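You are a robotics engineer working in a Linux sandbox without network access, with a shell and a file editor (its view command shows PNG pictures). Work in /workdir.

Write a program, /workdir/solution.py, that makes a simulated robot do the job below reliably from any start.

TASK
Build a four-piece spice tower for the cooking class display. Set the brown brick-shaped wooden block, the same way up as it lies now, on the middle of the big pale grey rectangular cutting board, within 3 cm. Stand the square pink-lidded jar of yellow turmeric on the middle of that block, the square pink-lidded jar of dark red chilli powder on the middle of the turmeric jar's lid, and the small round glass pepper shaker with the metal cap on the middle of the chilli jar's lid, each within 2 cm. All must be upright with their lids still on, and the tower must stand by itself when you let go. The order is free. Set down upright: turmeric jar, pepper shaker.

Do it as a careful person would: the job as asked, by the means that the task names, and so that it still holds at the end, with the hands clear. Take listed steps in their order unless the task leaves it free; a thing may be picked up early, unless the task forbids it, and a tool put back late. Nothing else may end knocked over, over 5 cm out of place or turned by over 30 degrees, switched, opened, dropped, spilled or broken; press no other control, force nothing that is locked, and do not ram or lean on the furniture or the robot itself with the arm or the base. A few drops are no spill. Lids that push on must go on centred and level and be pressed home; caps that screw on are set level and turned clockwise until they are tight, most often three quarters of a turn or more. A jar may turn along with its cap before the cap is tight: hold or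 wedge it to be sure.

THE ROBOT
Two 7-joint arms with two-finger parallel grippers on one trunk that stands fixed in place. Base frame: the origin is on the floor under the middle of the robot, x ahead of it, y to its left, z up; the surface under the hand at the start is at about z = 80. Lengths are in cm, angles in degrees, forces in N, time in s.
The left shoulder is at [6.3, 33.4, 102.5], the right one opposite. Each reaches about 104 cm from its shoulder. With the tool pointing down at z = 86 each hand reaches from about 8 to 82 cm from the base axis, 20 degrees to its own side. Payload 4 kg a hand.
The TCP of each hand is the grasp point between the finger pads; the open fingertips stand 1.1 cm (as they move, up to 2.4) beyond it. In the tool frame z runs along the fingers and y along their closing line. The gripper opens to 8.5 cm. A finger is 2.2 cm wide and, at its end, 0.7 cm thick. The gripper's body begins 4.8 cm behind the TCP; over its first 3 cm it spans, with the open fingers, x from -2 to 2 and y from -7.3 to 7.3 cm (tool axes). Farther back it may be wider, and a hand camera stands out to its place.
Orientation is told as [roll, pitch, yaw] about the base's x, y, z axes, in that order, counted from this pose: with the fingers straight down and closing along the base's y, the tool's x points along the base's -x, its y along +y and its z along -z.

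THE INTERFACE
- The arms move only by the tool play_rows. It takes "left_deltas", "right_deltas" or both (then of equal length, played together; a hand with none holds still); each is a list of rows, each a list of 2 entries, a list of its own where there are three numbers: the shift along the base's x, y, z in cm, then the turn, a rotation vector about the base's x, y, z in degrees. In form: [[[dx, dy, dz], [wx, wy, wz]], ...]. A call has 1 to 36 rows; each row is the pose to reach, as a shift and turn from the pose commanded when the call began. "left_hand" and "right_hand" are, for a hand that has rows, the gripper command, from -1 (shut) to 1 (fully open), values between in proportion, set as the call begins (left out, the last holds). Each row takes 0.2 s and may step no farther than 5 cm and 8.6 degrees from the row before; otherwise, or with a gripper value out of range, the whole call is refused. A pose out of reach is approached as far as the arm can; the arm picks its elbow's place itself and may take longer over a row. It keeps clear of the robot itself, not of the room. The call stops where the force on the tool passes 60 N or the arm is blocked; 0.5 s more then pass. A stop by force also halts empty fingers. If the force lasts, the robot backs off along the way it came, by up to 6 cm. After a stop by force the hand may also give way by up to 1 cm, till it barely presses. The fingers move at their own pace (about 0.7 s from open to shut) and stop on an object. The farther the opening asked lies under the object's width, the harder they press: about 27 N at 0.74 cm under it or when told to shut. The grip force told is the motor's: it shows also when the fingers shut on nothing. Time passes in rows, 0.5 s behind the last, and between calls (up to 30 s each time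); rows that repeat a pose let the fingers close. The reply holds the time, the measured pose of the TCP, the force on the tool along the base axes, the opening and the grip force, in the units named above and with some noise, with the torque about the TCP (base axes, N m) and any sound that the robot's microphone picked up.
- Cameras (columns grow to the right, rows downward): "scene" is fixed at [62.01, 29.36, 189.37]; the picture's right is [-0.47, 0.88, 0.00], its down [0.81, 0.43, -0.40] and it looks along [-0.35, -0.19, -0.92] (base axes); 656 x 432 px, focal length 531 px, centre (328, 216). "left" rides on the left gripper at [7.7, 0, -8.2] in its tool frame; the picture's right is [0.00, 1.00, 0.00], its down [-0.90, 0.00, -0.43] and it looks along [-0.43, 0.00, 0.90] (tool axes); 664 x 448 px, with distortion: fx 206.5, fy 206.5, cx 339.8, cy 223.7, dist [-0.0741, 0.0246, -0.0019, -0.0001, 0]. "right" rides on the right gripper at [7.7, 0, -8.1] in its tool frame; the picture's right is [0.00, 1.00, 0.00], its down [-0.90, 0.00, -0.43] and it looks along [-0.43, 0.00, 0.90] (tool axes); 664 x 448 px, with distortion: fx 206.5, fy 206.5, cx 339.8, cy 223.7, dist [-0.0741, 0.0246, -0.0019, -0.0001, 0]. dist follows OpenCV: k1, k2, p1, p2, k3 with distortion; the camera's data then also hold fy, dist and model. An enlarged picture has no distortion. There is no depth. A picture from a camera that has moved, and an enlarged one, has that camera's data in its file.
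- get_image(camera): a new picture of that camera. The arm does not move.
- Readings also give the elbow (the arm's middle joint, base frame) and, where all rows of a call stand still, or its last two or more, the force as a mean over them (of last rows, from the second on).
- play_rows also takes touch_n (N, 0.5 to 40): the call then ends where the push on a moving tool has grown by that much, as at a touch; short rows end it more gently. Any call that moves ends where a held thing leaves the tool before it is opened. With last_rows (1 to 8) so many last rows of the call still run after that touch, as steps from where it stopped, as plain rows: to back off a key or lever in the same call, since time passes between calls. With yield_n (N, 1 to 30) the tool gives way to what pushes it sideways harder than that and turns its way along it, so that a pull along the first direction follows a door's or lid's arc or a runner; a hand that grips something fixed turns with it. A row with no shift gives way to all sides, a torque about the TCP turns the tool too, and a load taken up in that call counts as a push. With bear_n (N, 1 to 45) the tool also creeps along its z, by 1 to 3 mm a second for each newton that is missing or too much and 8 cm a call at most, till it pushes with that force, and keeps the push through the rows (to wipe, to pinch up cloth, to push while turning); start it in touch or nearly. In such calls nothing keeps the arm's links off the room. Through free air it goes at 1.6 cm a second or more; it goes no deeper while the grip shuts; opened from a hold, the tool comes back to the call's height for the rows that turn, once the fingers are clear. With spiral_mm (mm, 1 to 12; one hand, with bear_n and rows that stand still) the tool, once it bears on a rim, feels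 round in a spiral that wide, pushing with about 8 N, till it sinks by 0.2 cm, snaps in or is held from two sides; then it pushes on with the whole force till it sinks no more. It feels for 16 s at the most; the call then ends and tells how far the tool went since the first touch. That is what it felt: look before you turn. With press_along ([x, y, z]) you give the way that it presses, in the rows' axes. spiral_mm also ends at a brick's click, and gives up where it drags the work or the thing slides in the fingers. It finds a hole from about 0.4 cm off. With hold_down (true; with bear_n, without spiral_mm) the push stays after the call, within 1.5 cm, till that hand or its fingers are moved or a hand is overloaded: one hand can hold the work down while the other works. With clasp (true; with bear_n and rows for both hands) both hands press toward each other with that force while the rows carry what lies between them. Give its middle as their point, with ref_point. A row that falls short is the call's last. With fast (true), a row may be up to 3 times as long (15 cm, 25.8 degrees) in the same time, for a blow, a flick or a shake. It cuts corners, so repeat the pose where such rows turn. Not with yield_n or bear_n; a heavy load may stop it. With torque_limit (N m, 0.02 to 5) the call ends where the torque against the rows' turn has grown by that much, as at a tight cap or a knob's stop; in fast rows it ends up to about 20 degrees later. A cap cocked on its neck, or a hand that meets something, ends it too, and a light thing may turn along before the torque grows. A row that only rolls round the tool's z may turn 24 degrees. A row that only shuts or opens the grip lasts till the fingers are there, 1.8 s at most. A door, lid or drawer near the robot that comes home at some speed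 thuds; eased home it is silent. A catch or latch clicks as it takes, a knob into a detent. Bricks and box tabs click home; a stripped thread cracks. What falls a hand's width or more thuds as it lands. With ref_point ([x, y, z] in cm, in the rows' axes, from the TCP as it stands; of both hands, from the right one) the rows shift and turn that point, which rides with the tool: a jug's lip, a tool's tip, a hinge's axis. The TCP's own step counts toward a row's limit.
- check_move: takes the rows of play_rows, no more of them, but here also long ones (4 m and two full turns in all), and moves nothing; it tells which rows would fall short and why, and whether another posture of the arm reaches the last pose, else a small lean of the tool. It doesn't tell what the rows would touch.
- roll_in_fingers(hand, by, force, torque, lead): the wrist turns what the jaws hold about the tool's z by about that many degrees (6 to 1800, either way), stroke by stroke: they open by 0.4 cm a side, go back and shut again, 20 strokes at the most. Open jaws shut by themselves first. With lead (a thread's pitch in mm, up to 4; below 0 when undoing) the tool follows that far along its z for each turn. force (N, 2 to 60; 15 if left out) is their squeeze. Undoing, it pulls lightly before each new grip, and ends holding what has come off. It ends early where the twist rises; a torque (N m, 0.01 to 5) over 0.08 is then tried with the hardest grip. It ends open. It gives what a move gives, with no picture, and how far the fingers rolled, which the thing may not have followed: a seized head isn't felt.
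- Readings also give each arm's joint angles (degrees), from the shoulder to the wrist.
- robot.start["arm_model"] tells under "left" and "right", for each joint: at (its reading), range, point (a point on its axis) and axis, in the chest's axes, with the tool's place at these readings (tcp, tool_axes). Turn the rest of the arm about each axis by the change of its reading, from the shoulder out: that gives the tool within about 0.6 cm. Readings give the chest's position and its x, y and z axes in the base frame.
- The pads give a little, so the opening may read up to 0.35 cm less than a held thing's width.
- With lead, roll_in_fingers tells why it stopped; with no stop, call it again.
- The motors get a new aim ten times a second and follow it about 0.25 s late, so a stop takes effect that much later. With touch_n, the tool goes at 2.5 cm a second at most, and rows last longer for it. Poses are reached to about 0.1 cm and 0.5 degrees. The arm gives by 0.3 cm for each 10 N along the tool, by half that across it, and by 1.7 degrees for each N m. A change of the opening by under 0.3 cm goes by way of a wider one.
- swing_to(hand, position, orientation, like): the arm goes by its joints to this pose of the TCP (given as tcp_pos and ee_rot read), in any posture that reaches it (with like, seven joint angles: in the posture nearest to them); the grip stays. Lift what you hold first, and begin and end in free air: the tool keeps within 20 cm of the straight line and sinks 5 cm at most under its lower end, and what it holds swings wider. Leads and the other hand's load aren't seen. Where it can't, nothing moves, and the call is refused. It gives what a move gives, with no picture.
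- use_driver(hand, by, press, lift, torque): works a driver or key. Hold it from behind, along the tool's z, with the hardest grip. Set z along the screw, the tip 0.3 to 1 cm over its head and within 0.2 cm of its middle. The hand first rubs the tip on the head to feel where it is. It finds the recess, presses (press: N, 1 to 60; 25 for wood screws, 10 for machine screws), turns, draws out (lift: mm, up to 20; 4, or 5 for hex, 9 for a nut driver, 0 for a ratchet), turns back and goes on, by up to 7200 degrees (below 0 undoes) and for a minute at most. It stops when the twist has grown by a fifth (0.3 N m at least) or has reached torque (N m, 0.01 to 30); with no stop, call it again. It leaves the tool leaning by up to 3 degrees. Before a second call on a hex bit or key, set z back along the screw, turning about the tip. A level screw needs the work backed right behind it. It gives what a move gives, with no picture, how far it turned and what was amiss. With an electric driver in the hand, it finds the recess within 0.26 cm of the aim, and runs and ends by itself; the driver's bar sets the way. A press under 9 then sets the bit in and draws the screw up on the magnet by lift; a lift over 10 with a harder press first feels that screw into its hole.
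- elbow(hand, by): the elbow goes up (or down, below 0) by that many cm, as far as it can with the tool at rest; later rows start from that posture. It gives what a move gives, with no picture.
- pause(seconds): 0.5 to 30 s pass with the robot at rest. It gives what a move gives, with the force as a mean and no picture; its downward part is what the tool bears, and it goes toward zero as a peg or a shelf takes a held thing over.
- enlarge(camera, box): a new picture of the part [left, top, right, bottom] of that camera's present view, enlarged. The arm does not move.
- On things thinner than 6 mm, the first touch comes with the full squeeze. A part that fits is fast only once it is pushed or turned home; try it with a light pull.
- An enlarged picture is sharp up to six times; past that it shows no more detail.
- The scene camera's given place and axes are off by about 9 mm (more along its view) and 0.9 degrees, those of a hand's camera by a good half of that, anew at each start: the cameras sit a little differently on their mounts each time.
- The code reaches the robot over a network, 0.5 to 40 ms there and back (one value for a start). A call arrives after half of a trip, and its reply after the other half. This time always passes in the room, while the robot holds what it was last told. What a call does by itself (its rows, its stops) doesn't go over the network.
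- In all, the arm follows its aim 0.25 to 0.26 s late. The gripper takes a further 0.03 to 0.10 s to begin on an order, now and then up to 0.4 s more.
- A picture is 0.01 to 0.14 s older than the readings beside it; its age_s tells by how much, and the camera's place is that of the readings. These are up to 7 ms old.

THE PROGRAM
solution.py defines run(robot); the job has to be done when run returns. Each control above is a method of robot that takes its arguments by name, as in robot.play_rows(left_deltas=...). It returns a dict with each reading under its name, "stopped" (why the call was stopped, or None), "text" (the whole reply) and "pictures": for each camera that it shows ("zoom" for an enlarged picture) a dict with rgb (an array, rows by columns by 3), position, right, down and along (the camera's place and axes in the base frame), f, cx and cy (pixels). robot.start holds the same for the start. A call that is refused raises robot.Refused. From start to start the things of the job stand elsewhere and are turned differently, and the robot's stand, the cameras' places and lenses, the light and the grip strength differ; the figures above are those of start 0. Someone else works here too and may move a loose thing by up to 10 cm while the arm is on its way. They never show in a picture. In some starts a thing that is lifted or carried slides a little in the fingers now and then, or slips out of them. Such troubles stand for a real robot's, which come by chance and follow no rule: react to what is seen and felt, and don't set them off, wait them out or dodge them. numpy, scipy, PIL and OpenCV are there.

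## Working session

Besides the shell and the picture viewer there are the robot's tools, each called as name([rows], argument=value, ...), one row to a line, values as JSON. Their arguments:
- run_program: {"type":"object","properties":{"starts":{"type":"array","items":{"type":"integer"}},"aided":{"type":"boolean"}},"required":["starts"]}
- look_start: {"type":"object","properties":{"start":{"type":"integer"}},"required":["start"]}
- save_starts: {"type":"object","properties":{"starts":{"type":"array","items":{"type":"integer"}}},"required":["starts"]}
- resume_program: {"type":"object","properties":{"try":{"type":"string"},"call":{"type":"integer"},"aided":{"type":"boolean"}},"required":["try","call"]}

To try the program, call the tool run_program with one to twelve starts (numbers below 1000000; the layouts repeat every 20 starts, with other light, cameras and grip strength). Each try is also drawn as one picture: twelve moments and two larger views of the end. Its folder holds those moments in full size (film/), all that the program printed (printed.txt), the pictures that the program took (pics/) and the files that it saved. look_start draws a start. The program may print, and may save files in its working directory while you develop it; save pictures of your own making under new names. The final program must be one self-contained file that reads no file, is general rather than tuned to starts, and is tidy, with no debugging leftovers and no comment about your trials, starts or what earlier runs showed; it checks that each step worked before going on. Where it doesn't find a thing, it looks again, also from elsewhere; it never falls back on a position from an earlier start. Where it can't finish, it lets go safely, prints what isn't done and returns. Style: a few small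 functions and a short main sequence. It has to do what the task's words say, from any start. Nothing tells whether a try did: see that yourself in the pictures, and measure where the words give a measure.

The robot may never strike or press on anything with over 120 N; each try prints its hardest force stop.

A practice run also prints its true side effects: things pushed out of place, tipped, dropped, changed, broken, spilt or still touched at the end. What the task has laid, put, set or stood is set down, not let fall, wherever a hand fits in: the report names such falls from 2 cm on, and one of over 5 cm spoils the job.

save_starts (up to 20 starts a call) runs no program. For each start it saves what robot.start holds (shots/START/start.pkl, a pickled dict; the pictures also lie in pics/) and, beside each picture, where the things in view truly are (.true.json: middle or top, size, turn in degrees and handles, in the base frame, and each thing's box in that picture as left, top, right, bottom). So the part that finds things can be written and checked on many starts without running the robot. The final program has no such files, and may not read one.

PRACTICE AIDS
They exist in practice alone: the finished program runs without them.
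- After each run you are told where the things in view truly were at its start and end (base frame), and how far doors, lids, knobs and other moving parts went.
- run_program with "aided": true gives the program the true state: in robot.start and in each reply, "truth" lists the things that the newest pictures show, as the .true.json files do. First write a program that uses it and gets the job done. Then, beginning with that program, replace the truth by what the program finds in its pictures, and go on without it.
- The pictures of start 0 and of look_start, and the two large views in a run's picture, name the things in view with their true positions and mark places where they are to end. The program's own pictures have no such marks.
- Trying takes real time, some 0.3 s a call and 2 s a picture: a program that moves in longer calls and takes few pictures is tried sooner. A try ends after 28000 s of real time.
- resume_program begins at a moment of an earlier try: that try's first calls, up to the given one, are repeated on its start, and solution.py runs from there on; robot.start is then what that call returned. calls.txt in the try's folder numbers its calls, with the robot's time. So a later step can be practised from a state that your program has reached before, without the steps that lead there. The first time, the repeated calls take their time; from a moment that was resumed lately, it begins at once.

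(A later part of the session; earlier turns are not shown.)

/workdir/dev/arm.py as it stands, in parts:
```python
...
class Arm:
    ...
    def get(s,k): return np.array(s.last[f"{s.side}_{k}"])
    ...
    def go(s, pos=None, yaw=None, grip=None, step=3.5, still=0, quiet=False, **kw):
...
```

run_program(starts=[15,24,46,9], aided=true)

```text
start 15: the program ran to its end; ended at 36 s after 31 calls; force stops 0; side effects: none; picture: runs/005_start15/film.png
truly, at the start (base frame, cm): wooden display block middle [28.8, -9.3, 84.0], turned 90.0 degrees; board top [55.8, 35.4, 81.1], turned 15.0 degrees; turmeric jar middle [40.0, -22.0, 84.1], turned 90.0 degrees; chilli powder jar middle [65.0, -6.5, 83.5], turned 110.0 degrees; turmeric jar lid middle [40.0, -22.0, 87.6], turned 90.0 degrees; pepper shaker middle [55.0, -26.0, 82.6], turned 90.0 degrees; chilli powder jar lid middle [65.0, -6.5, 86.4], turned 110.0 degrees; shaker lid middle [55.0, -26.0, 84.9], turned 90.0 degrees
truly, at the end (base frame, cm): wooden display block middle [28.8, -9.3, 84.0], turned 90.0 degrees; board top [55.8, 35.4, 81.1], turned 15.0 degrees; turmeric jar middle [40.0, -22.0, 84.1], turned 90.0 degrees; chilli powder jar middle [65.0, -6.5, 83.5], turned 110.0 degrees; turmeric jar lid middle [40.0, -22.0, 87.6], turned 90.0 degrees; pepper shaker middle [55.0, -26.0, 82.6], turned 90.0 degrees; chilli powder jar lid middle [65.0, -6.5, 86.4], turned 110.0 degrees; shaker lid middle [55.0, -26.0, 84.9], turned 90.0 degrees

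start 24: the program ran to its end; ended at 39 s after 31 calls; force stops 0; side effects: none; picture: runs/005_start24/film.png
truly, at the start (base frame, cm): wooden display block middle [49.2, -15.2, 84.0], turned 90.0 degrees; board top [33.4, 52.8, 81.1], turned 112.0 degrees; turmeric jar middle [35.0, -22.0, 84.1], turned 90.0 degrees; chilli powder jar middle [60.0, -6.5, 83.5], turned 110.0 degrees; turmeric jar lid middle [35.0, -22.0, 87.6], turned 90.0 degrees; pepper shaker middle [50.0, -26.0, 82.6], turned 90.0 degrees; chilli powder jar lid middle [60.0, -6.5, 86.4], turned 110.0 degrees; shaker lid middle [50.0, -26.0, 84.9], turned 90.0 degrees
truly, at the end (base frame, cm): wooden display block middle [49.2, -15.2, 84.0], turned 90.0 degrees; board top [33.4, 52.8, 81.1], turned 112.0 degrees; turmeric jar middle [35.0, -22.0, 84.1], turned 90.0 degrees; chilli powder jar middle [60.0, -6.5, 83.5], turned 110.0 degrees; turmeric jar lid middle [35.0, -22.0, 87.6], turned 90.0 degrees; pepper shaker middle [50.0, -26.0, 82.6], turned 90.0 degrees; chilli powder jar lid middle [60.0, -6.5, 86.4], turned 110.0 degrees; shaker lid middle [50.0, -26.0, 84.9], turned 90.0 degrees; bamboo tray stand middle [79.8, 0.6, 92.3], turned 130.0 degrees; spare gas stove middle [82.6, -48.4, 84.9], turned 0.0 degrees

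start 46: the program ran to its end; ended at 39 s after 31 calls; force stops 0; side effects: none; picture: runs/005_start46/film.png
truly, at the start (base frame, cm): wooden display block middle [31.6, -19.2, 84.0], turned 90.0 degrees; board top [36.0, 37.1, 81.1], turned -82.0 degrees; turmeric jar middle [40.0, -17.0, 84.1], turned 90.0 degrees; chilli powder jar middle [65.0, -1.5, 83.5], turned 110.0 degrees; turmeric jar lid middle [40.0, -17.0, 87.6], turned 90.0 degrees; pepper shaker middle [55.0, -21.0, 82.6], turned 90.0 degrees; chilli powder jar lid middle [65.0, -1.5, 86.4], turned 110.0 degrees; shaker lid middle [55.0, -21.0, 84.9], turned 90.0 degrees; plastic board middle [36.0, 37.1, 80.5], turned -82.0 degrees
truly, at the end (base frame, cm): wooden display block middle [31.6, -19.2, 84.0], turned 90.0 degrees; board top [36.0, 37.1, 81.1], turned -82.0 degrees; turmeric jar middle [40.0, -17.0, 84.1], turned 90.0 degrees; chilli powder jar middle [65.0, -1.5, 83.5], turned 110.0 degrees; turmeric jar lid middle [40.0, -17.0, 87.6], turned 90.0 degrees; pepper shaker middle [55.0, -21.0, 82.6], turned 90.0 degrees; chilli powder jar lid middle [65.0, -1.5, 86.4], turned 110.0 degrees; shaker lid middle [55.0, -21.0, 84.9], turned 90.0 degrees

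start 9: the program ran to its end; ended at 37 s after 31 calls; force stops 0; side effects: none; picture: runs/005_start9/film.png
truly, at the start (base frame, cm): wooden display block middle [31.1, -21.2, 84.0], turned 90.0 degrees; board top [34.2, 37.4, 81.1], turned 93.0 degrees; turmeric jar middle [40.0, -22.0, 84.1], turned 90.0 degrees; chilli powder jar middle [65.0, -6.5, 83.5], turned 110.0 degrees; turmeric jar lid middle [40.0, -22.0, 87.6], turned 90.0 degrees; pepper shaker middle [55.0, -26.0, 82.6], turned 90.0 degrees; chilli powder jar lid middle [65.0, -6.5, 86.4], turned 110.0 degrees; shaker lid middle [55.0, -26.0, 84.9], turned 90.0 degrees
truly, at the end (base frame, cm): wooden display block middle [31.1, -21.2, 84.0], turned 90.0 degrees; board top [34.2, 37.4, 81.1], turned 93.0 degrees; turmeric jar middle [40.0, -22.0, 84.1], turned 90.0 degrees; chilli powder jar middle [65.0, -6.5, 83.5], turned 110.0 degrees; turmeric jar lid middle [40.0, -22.0, 87.6], turned 90.0 degrees; pepper shaker middle [55.0, -26.0, 82.6], turned 90.0 degrees; chilli powder jar lid middle [65.0, -6.5, 86.4], turned 110.0 degrees; shaker lid middle [55.0, -26.0, 84.9], turned 90.0 degrees
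```

```bash
cd /workdir; for d in runs/005_start{15,9}; do echo $d; cat $d/log.txt; done
```

```text
runs/005_start15
a left 4.7 [ 45.01  30.22 118.08] [ 0.1  0.3 90.1] [ 9.8 11.   8.2 69.4 -1.9 99.7 87.8] [ 13.97  32.35 143.61] None
elbow left 5.5 [ 45.01  30.19 118.1 ] [ 0.   0.2 90. ] [ 9.9 11.   8.2 69.4 -1.8 99.7 87.9] [ 14.13  32.12 143.61] None
b left 9.1 [ 45.03  34.95 117.91] [   0.1    0.1 -179.9] [11.9 10.9 19.9 70.3 -3.8 99.3  6.9] [ 14.33  31.89 143.67] None
a right 12.6 [ 48.1  -30.05 112.03] [ -0.1   0.  -90.2] [138.5 -24.7 111.4  76.9  22.9  93.4  66.1] [ 19.69 -43.32 140.97] None
elbow right 14.1 [ 48.07 -30.03 112.  ] [ -0.1   0.1 -90.1] [150.2 -17.8 135.7  76.8  12.3  90.3  76.9] [ 17.47 -37.95 142.91] None
b right 17.6 [ 44.98 -14.98 117.98] [   0.1    0.  -179.9] [170.  -21.7 126.2  63.3  17.9 103.  -37.6] [ 21.32 -34.01 141.6 ] None
pepper right 20.2 [ 48.09 -26.02  98.57] [   0.1   -0.1 -179.9] [149.3 -26.9 125.   95.8  23.3  69.7 -29.6] [ 22.72 -41.04 140.24] None
chilli right 22.3 [ 57.16 -10.09 100.38] [   0.1    0.  -160. ] [175.4 -47.8 117.   64.1  41.4  89.5 -28.7] [ 36.76 -34.1  131.31] None
turmer right 25.1 [ 32.73 -22.01 101.59] [  0.3  -0.1 179.9] [112.2 -13.3  78.3 114.2  14.2  69.4 -39.5] [ 10.53 -41.11 143.35] None
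turmer right 28.7 [ 40.16 -30.41 101.56] [  0.1   0.2 -90. ] [124.2 -46.5  73.1 106.6  43.9  90.1  32.2] [ 23.69 -57.35 131.92] None
park right 30.5 [ 44.99 -40.02 110.15] [  0.1   0.2 -90.1] [118.4 -45.3  73.8  85.   44.8 104.8  53.5] [ 20.87 -58.48 132.66] None
wooden left 36.3 [ 27.84  -0.58 101.18] [ 0.  -0.1 90. ] [49.7 15.1 -9.2 95.7  2.6 69.5 30.5] [ 13.2   24.85 143.1 ] None
runs/005_start9
a left 4.7 [ 45.07  30.04 117.99] [ 0.   0.3 90.1] [19.7 11.2 21.  69.9 -4.3 99.6 90.2] [ 14.19  30.85 143.77] None
elbow left 5.5 [ 45.07  30.   117.99] [ 0.   0.2 90. ] [19.8 11.1 21.  69.9 -4.3 99.6 90.2] [ 13.82  30.45 143.78] None
b left 9.0 [ 44.96  35.   117.99] [  0.   -0.2 180. ] [ 23.8  11.8  36.2  70.3  -7.1 100.2  10.6] [ 14.26  30.25 143.67] None
a right 12.5 [ 47.87 -30.02 112.06] [  0.   -0.2 -90. ] [138.  -24.3 111.1  77.5  22.7  93.1  66.2] [ 19.51 -42.99 141.12] None
elbow right 14.1 [ 47.84 -29.94 112.03] [  0.   -0.2 -90. ] [149.6 -17.6 134.7  77.2  12.6  90.3  76.6] [ 17.27 -37.63 142.46] None
b right 17.6 [ 45.17 -15.08 117.84] [   0.     0.1 -179.9] [169.7 -21.8 126.2  63.5  18.  102.5 -37.3] [ 21.25 -34.18 141.89] None
pepper right 20.1 [ 47.45 -26.65  98.5 ] [  0.   -0.3 179.7] [147.8 -26.2 124.7  97.   22.7  69.2 -28.9] [ 22.21 -41.41 140.54] None
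chilli right 22.4 [ 58.19  -9.09 100.49] [  -0.2    0.1 -159.9] [175.2 -55.1 102.9  60.4  53.6  97.  -33.7] [ 40.35 -34.42 126.88] None
turmer right 25.4 [ 31.4  -21.88 101.69] [   0.1    0.  -179.7] [125.5 -32.3  69.1 115.6  30.7  79.  -66.1] [ 19.7  -50.29 138.5 ] None
turmer right 29.0 [ 39.57 -28.73 101.47] [  0.2  -0.1 -90.3] [132.4 -56.3  64.3 107.3  49.9 100.5  18.3] [ 30.08 -57.98 126.4 ] None
park right 30.8 [ 45.06 -40.22 110.11] [  0.1   0.  -90.3] [118.3 -45.3  73.9  85.   45.  104.8  53.5] [ 20.61 -58.62 132.35] None
wooden left 37.2 [ 30.89 -14.08 101.12] [ 0.  -0.2 89.7] [66.1 32.2  7.4 68.9 -3.9 79.3 31.2] [ 15.78  12.47 138.2 ] None
```

```bash
cd /workdir; cat > dev/showdata.py <<'E'
import sys,pickle,cv2,numpy as np
out,cols,w=sys.argv[1],int(sys.argv[2]),int(sys.argv[3]); idx=[int(i) for i in sys.argv[4].split(',')]
h=w*448//664; ims=[]
for f in sys.argv[5:]:
    D=pickle.load(open(f+'/data.pkl','rb'))
    for k in idx:
        tag,p,_=D[k]; i=p['rgb'][...,::-1]; sh=i.shape
        s=min(w/i.shape[1],h/i.shape[0]); i=cv2.resize(i,None,fx=s,fy=s,interpolation=cv2.INTER_AREA if s<1 else cv2.INTER_CUBIC)
        c=np.zeros((h,w,3),np.uint8); c[:i.shape[0],:i.shape[1]]=i[:h,:w]
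        ims.append(cv2.putText(c,f"{f.split('_')[-1]} {k} {sh[1]}x{sh[0]} f{p['f']:.0f}",(5,18),0,.5,(0,0,255),1))
while len(ims)%cols: ims.append(ims[0]*0)
cv2.imwrite(out,np.vstack([np.hstack(ims[i:i+cols]) for i in range(0,len(ims),cols)]))
E
python3 dev/showdata.py dev/a.png 3 600 1,2,6 runs/005_start{15,24,46}
```

```text
(no output)
```

View /workdir/dev/a.png

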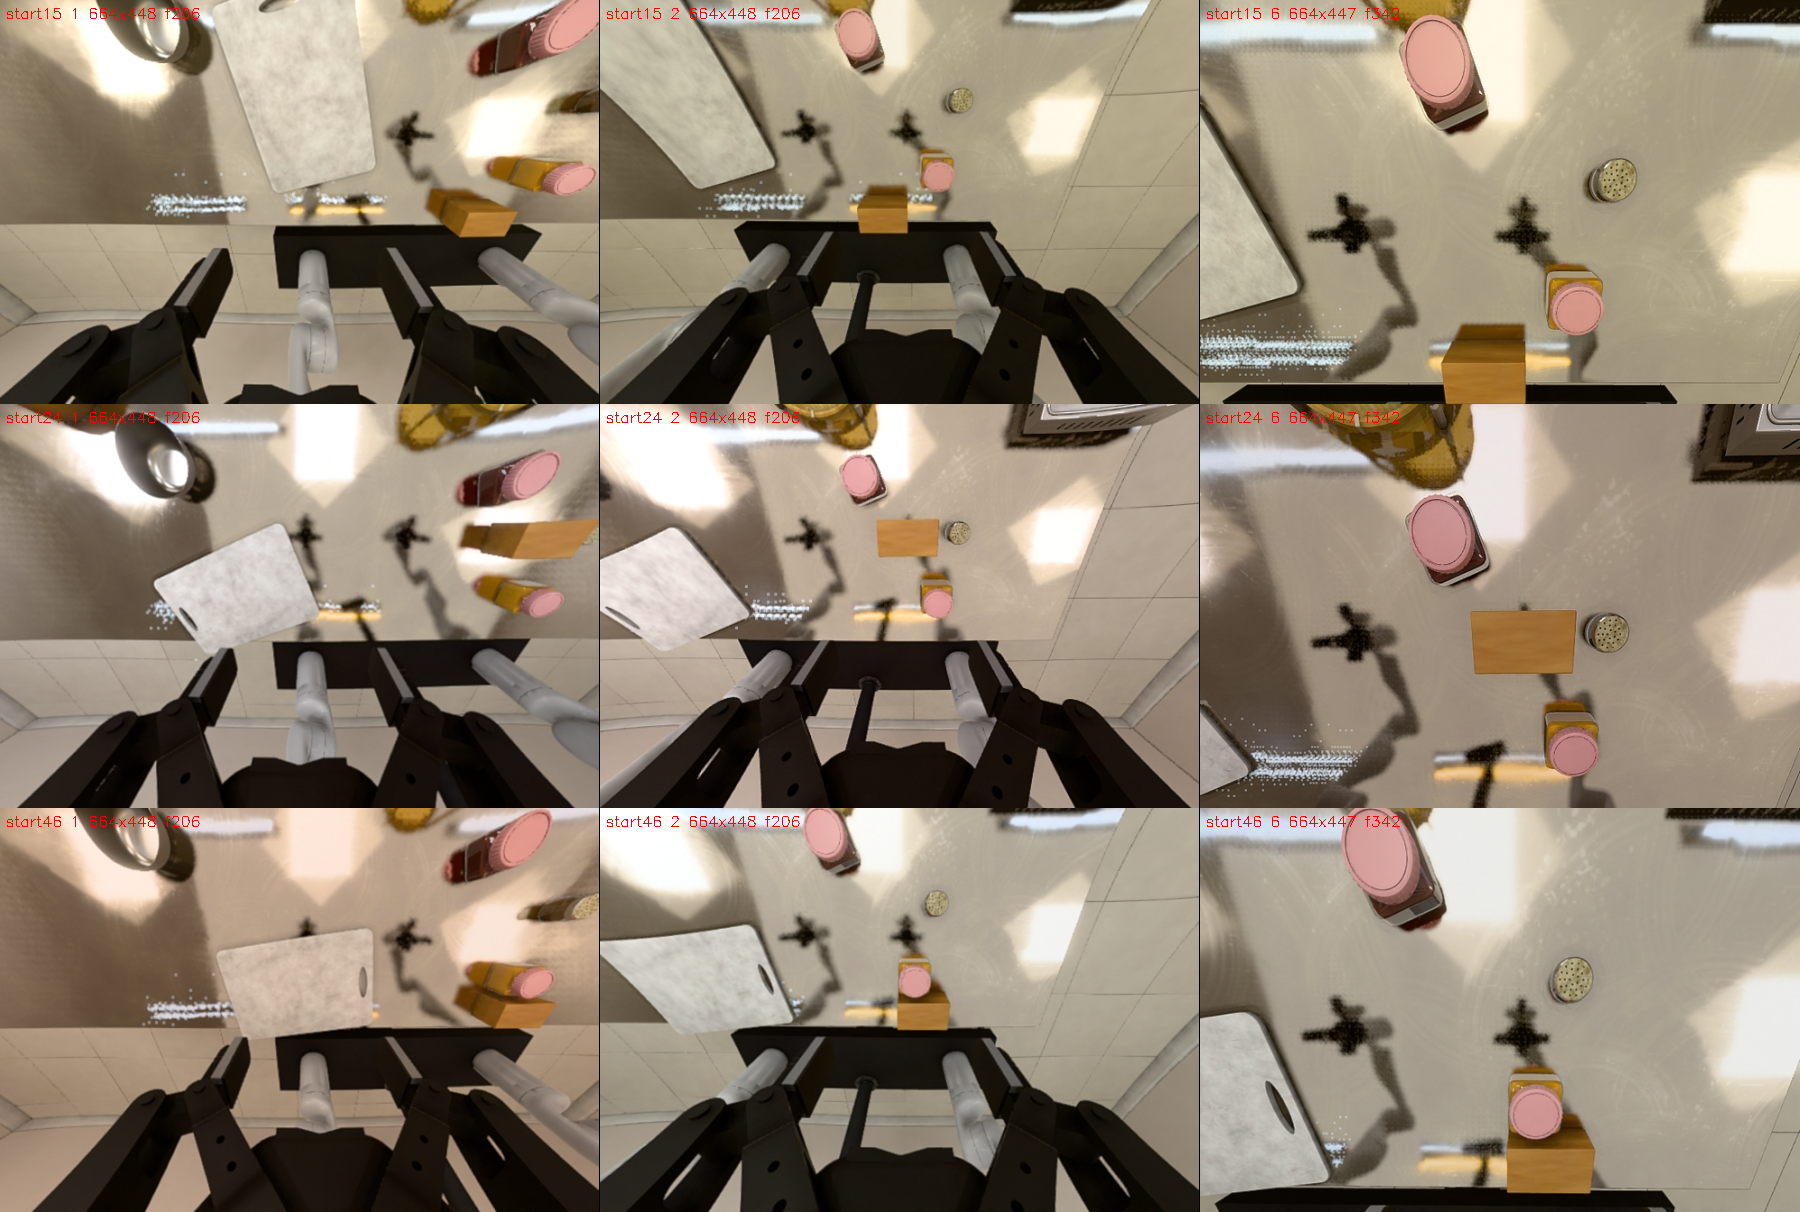

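```bash
cd /workdir; cat dev/arm.py > solution.py; cat >> solution.py <<'E'
import cv2
def project(p,X):
    d=np.atleast_2d(X)-p['position']; c=np.c_[d@p['right'],d@p['down'],d@p['along']]
    K=np.array([[p['f'],0,p['cx']],[0,p.get('fy',p['f']),p['cy']],[0,0,1]])
    return cv2.projectPoints(c,np.zeros(3),np.zeros(3),K,np.array(p.get('dist',np.zeros(5)),float))[0][:,0]
def run(robot):
    L,R=Arm(robot,'left'),Arm(robot,'right')
    log=open('log.txt','w')
    def P(*a): print(*a,file=log,flush=True)
    data=[]
    def snap(cam,tag,c=None,half=7):
        r=robot.get_image(camera=cam); p=r['pictures'][cam]
        data.append((tag,p,r['truth']))
        if c is not None:
            uv=project(p,np.array(c)+np.array([[1,1,0],[1,-1,0],[-1,1,0],[-1,-1,0]])*half)
            lo=np.maximum(uv.min(0),0); hi=np.minimum(uv.max(0),[663,447])
            z=robot.enlarge(camera=cam,box=[int(v) for v in (*lo,*hi)])
            data.append((tag+' zoom',z['pictures']['zoom'],r['truth']))
        return {t['name']:t for t in r['truth']}
    def st(A,tag): P(tag,A.side,A.last['clock'],A.pos,A.get('ee_rot'),A.get('joint angles'),A.get('elbow'),A.last['stopped'])
    for A,s in ((L,1),(R,-1)):
        A.go(A.pos*[1,1,0]+[0,0,116],quiet=True)
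        try:
            A.last=robot.swing_to(hand=A.side,position=[48,33*s,117],orientation=[0,0,90*s],like=[0,15,0,67,0,98,90]); A.yaw=90*s
        except robot.Refused as e: P('REFUSED',e)
        st(A,'swing')
    T={}
    for x in (52,42):
        L.go([x,35,117],180,quiet=True); st(L,'b')
        R.go([x,-15,117],-180,quiet=True); st(R,'b')
        for cam in ('left','right'): T.update(snap(cam,'survey '+cam))
    T.update(snap('scene','survey scene'))
    def look(A,n,top,yaw,half):
        c=np.array(T[n]['centre'])+np.r_[np.random.uniform(-1,1,2),0]; a=np.radians(yaw)
        A.go([c[0]+7.7*np.cos(a),c[1]+7.7*np.sin(a),top+13],yaw,quiet=True); st(A,n[:6])
        T.update(snap(A.side,n,[c[0],c[1],top],half))
    look(R,'pepper shaker',85.5,-180,6)
    look(R,'chilli powder jar',87.4,-160,7)
    look(R,'turmeric jar',88.6,-180,7)
    look(R,'turmeric jar',88.6,-90,7)
    R.go([45,-40,110],quiet=True); st(R,'park')
    L.go([45,10,112],90,quiet=True)
    look(L,'wooden display block',88,90,8.5)
    pickle.dump(data,open('data.pkl','wb'))
E
```

```text
(no output)
```

run_program(starts=[101,103,108,111,116,117,105,115], aided=true)

```text
start 101: the program ran to its end; ended at 48 s after 30 calls; force stops 0; side effects: none; picture: runs/006_start101/film.png
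truly, at the start (base frame, cm): wooden display block middle [24.8, -21.2, 84.0], turned 90.0 degrees; board top [38.5, 28.2, 81.1], turned -115.0 degrees; turmeric jar middle [35.0, -22.0, 84.1], turned 90.0 degrees; chilli powder jar middle [60.0, -6.5, 83.5], turned 110.0 degrees; turmeric jar lid middle [35.0, -22.0, 87.6], turned 90.0 degrees; pepper shaker middle [50.0, -26.0, 82.6], turned 90.0 degrees; chilli powder jar lid middle [60.0, -6.5, 86.4], turned 110.0 degrees; bamboo tray stand middle [79.8, 0.6, 92.3], turned 130.0 degrees; shaker lid middle [50.0, -26.0, 84.9], turned 90.0 degrees; plastic board middle [38.5, 28.2, 80.5], turned -115.0 degrees
truly, at the end (base frame, cm): wooden display block middle [24.8, -21.2, 84.0], turned 90.0 degrees; board top [38.5, 28.2, 81.1], turned -115.0 degrees; turmeric jar middle [35.0, -22.0, 84.1], turned 90.0 degrees; chilli powder jar middle [60.0, -6.5, 83.5], turned 110.0 degrees; turmeric jar lid middle [35.0, -22.0, 87.6], turned 90.0 degrees; pepper shaker middle [50.0, -26.0, 82.6], turned 90.0 degrees; chilli powder jar lid middle [60.0, -6.5, 86.4], turned 110.0 degrees; shaker lid middle [50.0, -26.0, 84.9], turned 90.0 degrees; spare gas stove middle [82.6, -48.5, 84.9], turned 0.0 degrees

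start 103: the program ran to its end; ended at 48 s after 30 calls; force stops 0; side effects: none; picture: runs/006_start103/film.png
truly, at the start (base frame, cm): wooden display block middle [28.2, -13.1, 84.0], turned 90.0 degrees; board top [38.9, 21.8, 81.1], turned -175.0 degrees; turmeric jar middle [40.0, -27.0, 84.1], turned 90.0 degrees; chilli powder jar middle [65.0, -11.5, 83.5], turned 110.0 degrees; turmeric jar lid middle [40.0, -27.0, 87.6], turned 90.0 degrees; pepper shaker middle [55.0, -31.0, 82.6], turned 90.0 degrees; chilli powder jar lid middle [65.0, -11.5, 86.4], turned 110.0 degrees; shaker lid middle [55.0, -31.0, 84.9], turned 90.0 degrees; bamboo tray stand middle [84.8, -4.4, 92.3], turned 130.0 degrees; plastic board middle [38.9, 21.8, 80.5], turned -175.0 degrees
truly, at the end (base frame, cm): wooden display block middle [28.2, -13.1, 84.0], turned 90.0 degrees; board top [38.9, 21.8, 81.1], turned -175.0 degrees; turmeric jar middle [40.0, -27.0, 84.1], turned 90.0 degrees; chilli powder jar middle [65.0, -11.5, 83.5], turned 110.0 degrees; turmeric jar lid middle [40.0, -27.0, 87.6], turned 90.0 degrees; pepper shaker middle [55.0, -31.0, 82.6], turned 90.0 degrees; chilli powder jar lid middle [65.0, -11.5, 86.4], turned 110.0 degrees; shaker lid middle [55.0, -31.0, 84.9], turned 90.0 degrees; plastic board middle [38.9, 21.8, 80.5], turned -175.0 degrees

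start 108: the program ran to its end; ended at 40 s after 30 calls; force stops 0; side effects: none; picture: runs/006_start108/film.png
truly, at the start (base frame, cm): wooden display block middle [50.2, -6.8, 84.0], turned 90.0 degrees; board top [49.7, 22.8, 81.1], turned 153.0 degrees; turmeric jar middle [45.0, -27.0, 84.1], turned 90.0 degrees; chilli powder jar middle [70.0, -11.5, 83.5], turned 110.0 degrees; turmeric jar lid middle [45.0, -27.0, 87.6], turned 90.0 degrees; pepper shaker middle [60.0, -31.0, 82.6], turned 90.0 degrees; chilli powder jar lid middle [70.0, -11.5, 86.4], turned 110.0 degrees; shaker lid middle [60.0, -31.0, 84.9], turned 90.0 degrees; plastic board middle [49.7, 22.8, 80.5], turned 153.0 degrees
truly, at the end (base frame, cm): wooden display block middle [50.2, -6.8, 84.0], turned 90.0 degrees; board top [49.7, 22.8, 81.1], turned 153.0 degrees; turmeric jar middle [45.0, -27.0, 84.1], turned 90.0 degrees; chilli powder jar middle [70.0, -11.5, 83.5], turned 110.0 degrees; turmeric jar lid middle [45.0, -27.0, 87.6], turned 90.0 degrees; pepper shaker middle [60.0, -31.0, 82.6], turned 90.0 degrees; chilli powder jar lid middle [70.0, -11.5, 86.4], turned 110.0 degrees; plastic board middle [49.7, 22.8, 80.5], turned 153.0 degrees; shaker lid middle [60.0, -31.0, 84.9], turned 90.0 degrees; bamboo tray stand middle [89.8, -4.4, 92.3], turned 130.0 degrees

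start 111: the program ran to its end; ended at 40 s after 30 calls; force stops 0; side effects: none; picture: runs/006_start111/film.png
truly, at the start (base frame, cm): wooden display block middle [29.1, -16.5, 84.0], turned 90.0 degrees; board top [43.2, 27.4, 81.1], turned -28.0 degrees; turmeric jar middle [40.0, -22.0, 84.1], turned 90.0 degrees; chilli powder jar middle [65.0, -6.5, 83.5], turned 110.0 degrees; turmeric jar lid middle [40.0, -22.0, 87.6], turned 90.0 degrees; pepper shaker middle [55.0, -26.0, 82.6], turned 90.0 degrees; chilli powder jar lid middle [65.0, -6.5, 86.4], turned 110.0 degrees; shaker lid middle [55.0, -26.0, 84.9], turned 90.0 degrees; bamboo tray stand middle [84.8, 0.6, 92.3], turned 130.0 degrees; plastic board middle [43.2, 27.4, 80.5], turned -28.0 degrees
truly, at the end (base frame, cm): wooden display block middle [29.1, -16.5, 84.0], turned 90.0 degrees; board top [43.2, 27.4, 81.1], turned -28.0 degrees; turmeric jar middle [40.0, -22.0, 84.1], turned 90.0 degrees; chilli powder jar middle [65.0, -6.5, 83.5], turned 110.0 degrees; turmeric jar lid middle [40.0, -22.0, 87.6], turned 90.0 degrees; pepper shaker middle [55.0, -26.0, 82.6], turned 90.0 degrees; chilli powder jar lid middle [65.0, -6.5, 86.4], turned 110.0 degrees; shaker lid middle [55.0, -26.0, 84.9], turned 90.0 degrees; plastic board middle [43.2, 27.4, 80.5], turned -28.0 degrees

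start 116: the program ran to its end; ended at 42 s after 30 calls; force stops 0; side effects: none; picture: runs/006_start116/film.png
truly, at the start (base frame, cm): wooden display block middle [26.6, -13.8, 84.0], turned 90.0 degrees; board top [47.9, 29.7, 81.1], turned 84.0 degrees; turmeric jar middle [40.0, -22.0, 84.1], turned 90.0 degrees; chilli powder jar middle [65.0, -6.5, 83.5], turned 110.0 degrees; turmeric jar lid middle [40.0, -22.0, 87.6], turned 90.0 degrees; pepper shaker middle [55.0, -26.0, 82.6], turned 90.0 degrees; chilli powder jar lid middle [65.0, -6.5, 86.4], turned 110.0 degrees; shaker lid middle [55.0, -26.0, 84.9], turned 90.0 degrees; plastic board middle [47.9, 29.7, 80.5], turned 84.0 degrees; bamboo tray stand middle [84.8, 0.6, 92.3], turned 130.0 degrees
truly, at the end (base frame, cm): wooden display block middle [26.6, -13.8, 84.0], turned 90.0 degrees; board top [47.9, 29.7, 81.1], turned 84.0 degrees; turmeric jar middle [40.0, -22.0, 84.1], turned 90.0 degrees; chilli powder jar middle [65.0, -6.5, 83.5], turned 110.0 degrees; turmeric jar lid middle [40.0, -22.0, 87.6], turned 90.0 degrees; pepper shaker middle [55.0, -26.0, 82.6], turned 90.0 degrees; chilli powder jar lid middle [65.0, -6.5, 86.4], turned 110.0 degrees; shaker lid middle [55.0, -26.0, 84.9], turned 90.0 degrees

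start 117: the program ran to its end; ended at 40 s after 30 calls; force stops 0; side effects: none; picture: runs/006_start117/film.png
truly, at the start (base frame, cm): wooden display block middle [41.5, -9.1, 84.0], turned 90.0 degrees; board top [45.4, 24.7, 81.1], turned 61.0 degrees; turmeric jar middle [40.0, -27.0, 84.1], turned 90.0 degrees; chilli powder jar middle [65.0, -11.5, 83.5], turned 110.0 degrees; turmeric jar lid middle [40.0, -27.0, 87.6], turned 90.0 degrees; pepper shaker middle [55.0, -31.0, 82.6], turned 90.0 degrees; chilli powder jar lid middle [65.0, -11.5, 86.4], turned 110.0 degrees; shaker lid middle [55.0, -31.0, 84.9], turned 90.0 degrees; bamboo tray stand middle [84.8, -4.4, 92.3], turned 130.0 degrees; plastic board middle [45.4, 24.7, 80.5], turned 61.0 degrees
truly, at the end (base frame, cm): wooden display block middle [41.5, -9.1, 84.0], turned 90.0 degrees; board top [45.4, 24.7, 81.1], turned 61.0 degrees; turmeric jar middle [40.0, -27.0, 84.1], turned 90.0 degrees; chilli powder jar middle [65.0, -11.5, 83.5], turned 110.0 degrees; turmeric jar lid middle [40.0, -27.0, 87.6], turned 90.0 degrees; pepper shaker middle [55.0, -31.0, 82.6], turned 90.0 degrees; chilli powder jar lid middle [65.0, -11.5, 86.4], turned 110.0 degrees; shaker lid middle [55.0, -31.0, 84.9], turned 90.0 degrees; plastic board middle [45.4, 24.7, 80.5], turned 61.0 degrees; bamboo tray stand middle [84.8, -4.4, 92.3], turned 130.0 degrees

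start 105: the program ran to its end; ended at 38 s after 30 calls; force stops 0; side effects: none; picture: runs/006_start105/film.png
truly, at the start (base frame, cm): wooden display block middle [58.0, -3.0, 84.0], turned 90.0 degrees; board top [49.6, 33.7, 81.1], turned 150.0 degrees; turmeric jar middle [45.0, -22.0, 84.1], turned 90.0 degrees; chilli powder jar middle [70.0, -6.5, 83.5], turned 110.0 degrees; turmeric jar lid middle [45.0, -22.0, 87.6], turned 90.0 degrees; pepper shaker middle [60.0, -26.0, 82.6], turned 90.0 degrees; chilli powder jar lid middle [70.0, -6.5, 86.4], turned 110.0 degrees; shaker lid middle [60.0, -26.0, 84.9], turned 90.0 degrees
truly, at the end (base frame, cm): wooden display block middle [58.0, -3.0, 84.0], turned 90.0 degrees; board top [49.6, 33.7, 81.1], turned 150.0 degrees; turmeric jar middle [45.0, -22.0, 84.1], turned 90.0 degrees; chilli powder jar middle [70.0, -6.5, 83.5], turned 110.0 degrees; turmeric jar lid middle [45.0, -22.0, 87.6], turned 90.0 degrees; pepper shaker middle [60.0, -26.0, 82.6], turned 90.0 degrees; chilli powder jar lid middle [70.0, -6.5, 86.4], turned 110.0 degrees; shaker lid middle [60.0, -26.0, 84.9], turned 90.0 degrees; bamboo tray stand middle [89.8, 0.6, 92.3], turned 130.0 degrees; plastic board middle [49.6, 33.7, 80.5], turned 150.0 degrees

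start 115: the program ran to its end; ended at 39 s after 30 calls; force stops 0; side effects: none; picture: runs/006_start115/film.png
truly, at the start (base frame, cm): wooden display block middle [28.8, -9.3, 84.0], turned 90.0 degrees; board top [55.8, 35.4, 81.1], turned 15.0 degrees; turmeric jar middle [40.0, -22.0, 84.1], turned 90.0 degrees; chilli powder jar middle [65.0, -6.5, 83.5], turned 110.0 degrees; turmeric jar lid middle [40.0, -22.0, 87.6], turned 90.0 degrees; pepper shaker middle [55.0, -26.0, 82.6], turned 90.0 degrees; chilli powder jar lid middle [65.0, -6.5, 86.4], turned 110.0 degrees; shaker lid middle [55.0, -26.0, 84.9], turned 90.0 degrees; plastic board middle [55.8, 35.4, 80.5], turned 15.0 degrees
truly, at the end (base frame, cm): wooden display block middle [28.8, -9.3, 84.0], turned 90.0 degrees; board top [55.8, 35.4, 81.1], turned 15.0 degrees; turmeric jar middle [40.0, -22.0, 84.1], turned 90.0 degrees; chilli powder jar middle [65.0, -6.5, 83.5], turned 110.0 degrees; turmeric jar lid middle [40.0, -22.0, 87.6], turned 90.0 degrees; pepper shaker middle [55.0, -26.0, 82.6], turned 90.0 degrees; chilli powder jar lid middle [65.0, -6.5, 86.4], turned 110.0 degrees; shaker lid middle [55.0, -26.0, 84.9], turned 90.0 degrees
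```

```bash
cd /workdir; for d in runs/006_*; do echo $d; grep -E "REFUSED|swing right|chilli" $d/log.txt; done; cat runs/006_start108/log.txt
```

```text
runs/006_start101
swing right 18.9 [ 47.99 -33.   116.98] [ -0.1  -0.1 -89.9] [ 2.  15.1  3.1 66.1 -0.7 99.  91. ] [ 17.06 -33.06 143.25] None
chilli right 33.3 [ 52.43  -8.34 100.49] [   0.2    0.  -159.7] [31.7 31.3  6.6 71.6 -3.3 77.3 -5. ] [ 25.08 -21.91 138.62] None
runs/006_start103
swing right 18.7 [ 48.05 -33.01 116.95] [ -0.1  -0.2 -90.1] [ 0.4 15.2  0.7 66.   0.  99.  90.1] [ 16.94 -33.38 143.11] None
chilli right 33.6 [ 57.5  -13.38 100.36] [  -0.1    0.  -159.5] [25.4 35.   9.1 65.5 -5.4 79.9  3.6] [ 28.27 -23.14 136.88] None
runs/006_start105
swing right 10.1 [ 48.02 -32.97 117.  ] [  0.1  -0.2 -89.9] [-0.7 15.1 -1.1 66.1  0.5 98.8 89.9] [ 17.   -33.78 143.31] None
chilli right 24.4 [ 62.83  -9.35 100.54] [  -0.1    0.  -159.9] [25.  45.6  7.  45.1 -5.1 89.5  0.1] [ 33.58 -20.99 131.41] None
runs/006_start108
swing right 11.4 [ 48.04 -33.   116.95] [  0.    0.1 -90.1] [ 1.5 15.   2.5 66.2 -0.8 98.8 90.7] [ 17.03 -33.25 142.86] None
chilli right 26.3 [ 63.6  -15.04 100.57] [  -0.2   -0.1 -159.7] [20.6 43.4  8.7 49.4 -6.1 87.6  6.3] [ 33.39 -23.46 132.83] None
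runs/006_start111
swing right 10.5 [ 47.99 -33.04 116.97] [  0.1   0.3 -89.9] [-1.7 15.  -1.9 66.2  0.2 98.7 90.1] [ 17.2  -33.85 143.05] None
chilli right 25.1 [ 57.47  -8.95 100.45] [   0.     0.  -160.2] [28.7 37.6  7.9 60.6 -4.8 82.1 -2. ] [ 28.99 -21.27 135.51] None
runs/006_start115
swing right 9.6 [ 48.   -33.03 117.04] [  0.2  -0.2 -90. ] [ 0.1 14.9  0.2 66.2  0.1 98.7 90.2] [ 16.7  -33.6  142.96] None
chilli right 24.0 [ 57.32  -9.62 100.16] [   0.    -0.2 -159.7] [27.9 37.1  7.2 61.9 -4.4 81.4 -1.2] [ 28.71 -21.51 136.14] None
runs/006_start116
swing right 12.4 [ 48.   -33.01 117.  ] [  0.1   0.2 -90.1] [ 1.2 14.9  2.4 66.3 -0.9 98.7 90.8] [ 17.04 -33.42 142.97] None
chilli right 26.9 [ 58.52  -9.61 100.56] [   0.1   -0.2 -160.2] [27.1 38.8  6.9 58.2 -4.2 83.5 -1.4] [ 29.59 -21.17 135.24] None
runs/006_start117
swing right 11.9 [ 48.01 -32.99 117.02] [ -0.1   0.  -90.2] [ 1.6 15.1  2.5 66.  -0.6 99.1 90.6] [ 17.22 -33.   142.94] None
chilli right 26.6 [ 57.29 -14.95 100.36] [  -0.1   -0.2 -160.3] [23.8 34.1  8.8 67.1 -5.1 79.4  4.1] [ 28.04 -23.8  137.51] None
swing left 4.7 [ 48.02  33.03 117.03] [-0.1  0.1 90.1] [ 2.1 14.9  3.4 66.2 -1.  98.8 91. ] [ 17.12  33.2  143.11] None
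swing right 11.4 [ 48.04 -33.   116.95] [  0.    0.1 -90.1] [ 1.5 15.   2.5 66.2 -0.8 98.8 90.7] [ 17.03 -33.25 142.86] None
b left 14.9 [ 52.02  35.03 116.86] [  0.2  -0.2 180. ] [  7.6  21.5  18.2  57.8  -6.9 101.9   8. ] [ 21.61  31.61 141.54] None
b right 18.4 [ 51.88 -15.01 117.03] [   0.2   -0.1 -179.8] [ 27.5  26.7  12.8  49.1  -5.8 104.9 -17.3] [ 22.99 -24.93 140.1 ] None
b left 19.8 [ 41.95  34.8  117.16] [  0.2   0.  179.9] [11.   6.3 16.8 76.9 -2.1 97.1  5.5] [ 10.45  32.72 144.34] None
b right 21.1 [ 42.02 -15.04 116.98] [  0.    0.2 179.7] [ 34.4  12.3  10.9  69.9  -2.2  97.8 -24.3] [ 14.07 -28.45 143.64] None
pepper right 24.1 [ 52.73 -31.47  98.38] [  -0.1    0.  -179.9] [12.1 24.7 15.5 87.3 -6.9 69.   4.7] [ 23.21 -29.85 140.2 ] None
chilli right 26.3 [ 63.6  -15.04 100.57] [  -0.2   -0.1 -159.7] [20.6 43.4  8.7 49.4 -6.1 87.6  6.3] [ 33.39 -23.46 132.83] None
turmer right 29.2 [ 36.48 -27.75 101.56] [ -0.1   0.1 179.7] [ 23.1   2.2  14.2 110.3  -0.7  67.5  -8.9] [  7.65 -33.14 144.19] None
turmer right 32.8 [ 45.64 -34.6  101.66] [  0.    0.2 -90. ] [ 5.2 13.8 10.1 96.3 -2.8 70.2 95.5] [ 16.18 -32.59 143.45] None
park right 34.2 [ 44.91 -40.04 109.95] [  0.1   0.3 -90.1] [ -0.8  11.1  12.4  84.3  -2.7  84.9 103.2] [ 14.2  -33.99 143.56] None
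wooden left 39.5 [ 49.72   1.14 101.07] [ 0.1 -0.2 90. ] [32.4 33.9 -6.7 66.4  3.8 80.1 51.4] [ 26.12  21.01 137.49] None
```

```bash
cd /workdir; cat > dev/stats.py <<'E'
import pickle,glob,numpy as np,cv2
np.set_printoptions(suppress=True,precision=2,linewidth=200)
def project(p,X):
    d=np.atleast_2d(X)-p['position']; c=np.c_[d@p['right'],d@p['down'],d@p['along']]
    K=np.array([[p['f'],0,p['cx']],[0,p.get('fy',p['f']),p['cy']],[0,0,1]])
    return cv2.projectPoints(c,np.zeros(3),np.zeros(3),K,np.array(p.get('dist',np.zeros(5)),float))[0][:,0]
S={}
for f in sorted(glob.glob('runs/00[56]_*/data.pkl')):
    D=pickle.load(open(f,'rb')); T={}
    for _,_,t in D: T.update({x['name']:x for x in t})
    line=[]
    for tag,p,t in D:
        if 'zoom' not in tag:
            rgb=p['rgb'].reshape(-1,3).astype(float); m=(rgb.min(1)>70)&(rgb.max(1)<245)&(rgb.min(1)>.6*rgb.max(1))
            w=np.median(rgb[m],0); line.append(w.astype(int).tolist())
        im=np.log((p['rgb']+8.)/(w+8))
        for n,r in (('turmeric jar lid',2.3),('chilli powder jar lid',2.3),('shaker lid',1.6),('wooden display block',2.8),('board',8)):
            t=T[n]; c=np.array(t.get('centre',t.get('top')),float)
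            if 'foot_top_z' in t: c[2]=t['foot_top_z'][1]
            if np.linalg.norm(c[:2]-p['position'][:2])>.8*(p['position'][2]-c[2]) or 'scene' in tag: continue
            g=np.random.uniform(-.7,.7,(200,3))*[r,r,0]+c
            uv=project(p,g).round().astype(int)
            if uv.min()<0 or uv[:,0].max()>=im.shape[1] or uv[:,1].max()>=im.shape[0]: continue
            v=im[uv[:,1],uv[:,0]]
            S.setdefault((n[-7:],'zoom' in tag),[]).append(np.r_[np.median(v[:,1]),np.median(v[:,0]-v[:,1]),np.median(v[:,1]-v[:,2]),v[:,1].std()])
    print(f[9:17],line[1::2])
for k,v in sorted(S.items()):
    print(k,len(v),*np.percentile(v,[2,10,50,90,98],axis=0).T)
E
python3 dev/stats.py;  python3 dev/showdata.py dev/a.png 4 450 6,8,10,14 runs/006_start{101,103,105,116}
```

```text
start15/ [[174, 161, 138], [176, 163, 139], [173, 162, 134], [178, 165, 138], [181, 166, 143]]
start24/ [[168, 156, 143], [171, 158, 145], [162, 147, 130], [166, 148, 133], [182, 161, 148]]
start46/ [[176, 151, 129], [181, 155, 132], [177, 168, 151], [179, 169, 153], [179, 153, 130]]
start9/d [[196, 178, 153], [201, 183, 156], [180, 170, 151], [175, 164, 147], [188, 170, 144]]
start101 [[169, 166, 150], [175, 172, 156], [180, 176, 159], [173, 169, 153], [172, 159, 139]]
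start103 [[188, 173, 148], [176, 163, 140], [176, 163, 141], [176, 161, 141], [167, 156, 132]]
start105 [[187, 181, 159], [191, 184, 160], [180, 175, 153], [191, 182, 156], [178, 164, 139]]
start108 [[185, 163, 136], [192, 169, 141], [185, 163, 135], [181, 158, 132], [202, 183, 162]]
start111 [[142, 132, 113], [147, 138, 119], [140, 131, 112], [149, 138, 118], [163, 151, 132]]
start115 [[197, 182, 156], [195, 181, 154], [206, 189, 159], [196, 180, 152], [171, 154, 133]]
start116 [[157, 146, 127], [163, 152, 132], [167, 156, 136], [162, 151, 131], [164, 150, 129]]
start117 [[173, 162, 143], [166, 156, 138], [177, 166, 147], [170, 160, 142], [190, 172, 155]]
('board', False) 24 [0.16 0.18 0.22 0.26 0.27] [-0.05 -0.04 -0.04 -0.03 -0.02] [-0.08 -0.08 -0.06 -0.04 -0.03] [0.02 0.03 0.03 0.03 0.04]
('board', True) 4 [0.17 0.18 0.19 0.22 0.22] [-0.04 -0.04 -0.04 -0.03 -0.03] [-0.06 -0.06 -0.06 -0.05 -0.05] [0.03 0.03 0.03 0.04 0.04]
('jar lid', False) 84 [-0.1  -0.07 -0.03  0.05  0.08] [0.19 0.22 0.25 0.26 0.27] [-0.13 -0.1  -0.08 -0.06 -0.05] [0.01 0.01 0.01 0.03 0.07]
('jar lid', True) 47 [-0.22 -0.12 -0.05  0.04  0.08] [0.2  0.22 0.25 0.27 0.27] [-0.13 -0.1  -0.08 -0.06 -0.05] [0.01 0.01 0.01 0.06 0.07]
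('ker lid', False) 48 [-0.14 -0.13 -0.08  0.05  0.08] [0.   0.01 0.02 0.03 0.03] [0.15 0.15 0.18 0.2  0.22] [0.05 0.06 0.13 0.2  0.29]
('ker lid', True) 16 [-0.18 -0.15 -0.09 -0.01  0.02] [0.01 0.02 0.02 0.03 0.04] [0.17 0.18 0.18 0.21 0.23] [0.22 0.25 0.35 0.45 0.46]
('y block', False) 45 [-0.34 -0.33 -0.27 -0.19 -0.15] [0.23 0.25 0.27 0.28 0.29] [0.45 0.49 0.61 0.71 0.75] [0.02 0.02 0.02 0.03 0.1 ]
('y block', True) 18 [-0.42 -0.37 -0.3  -0.21 -0.16] [0.23 0.25 0.27 0.28 0.29] [0.51 0.54 0.59 0.66 0.72] [0.02 0.02 0.02 0.03 0.03]
```

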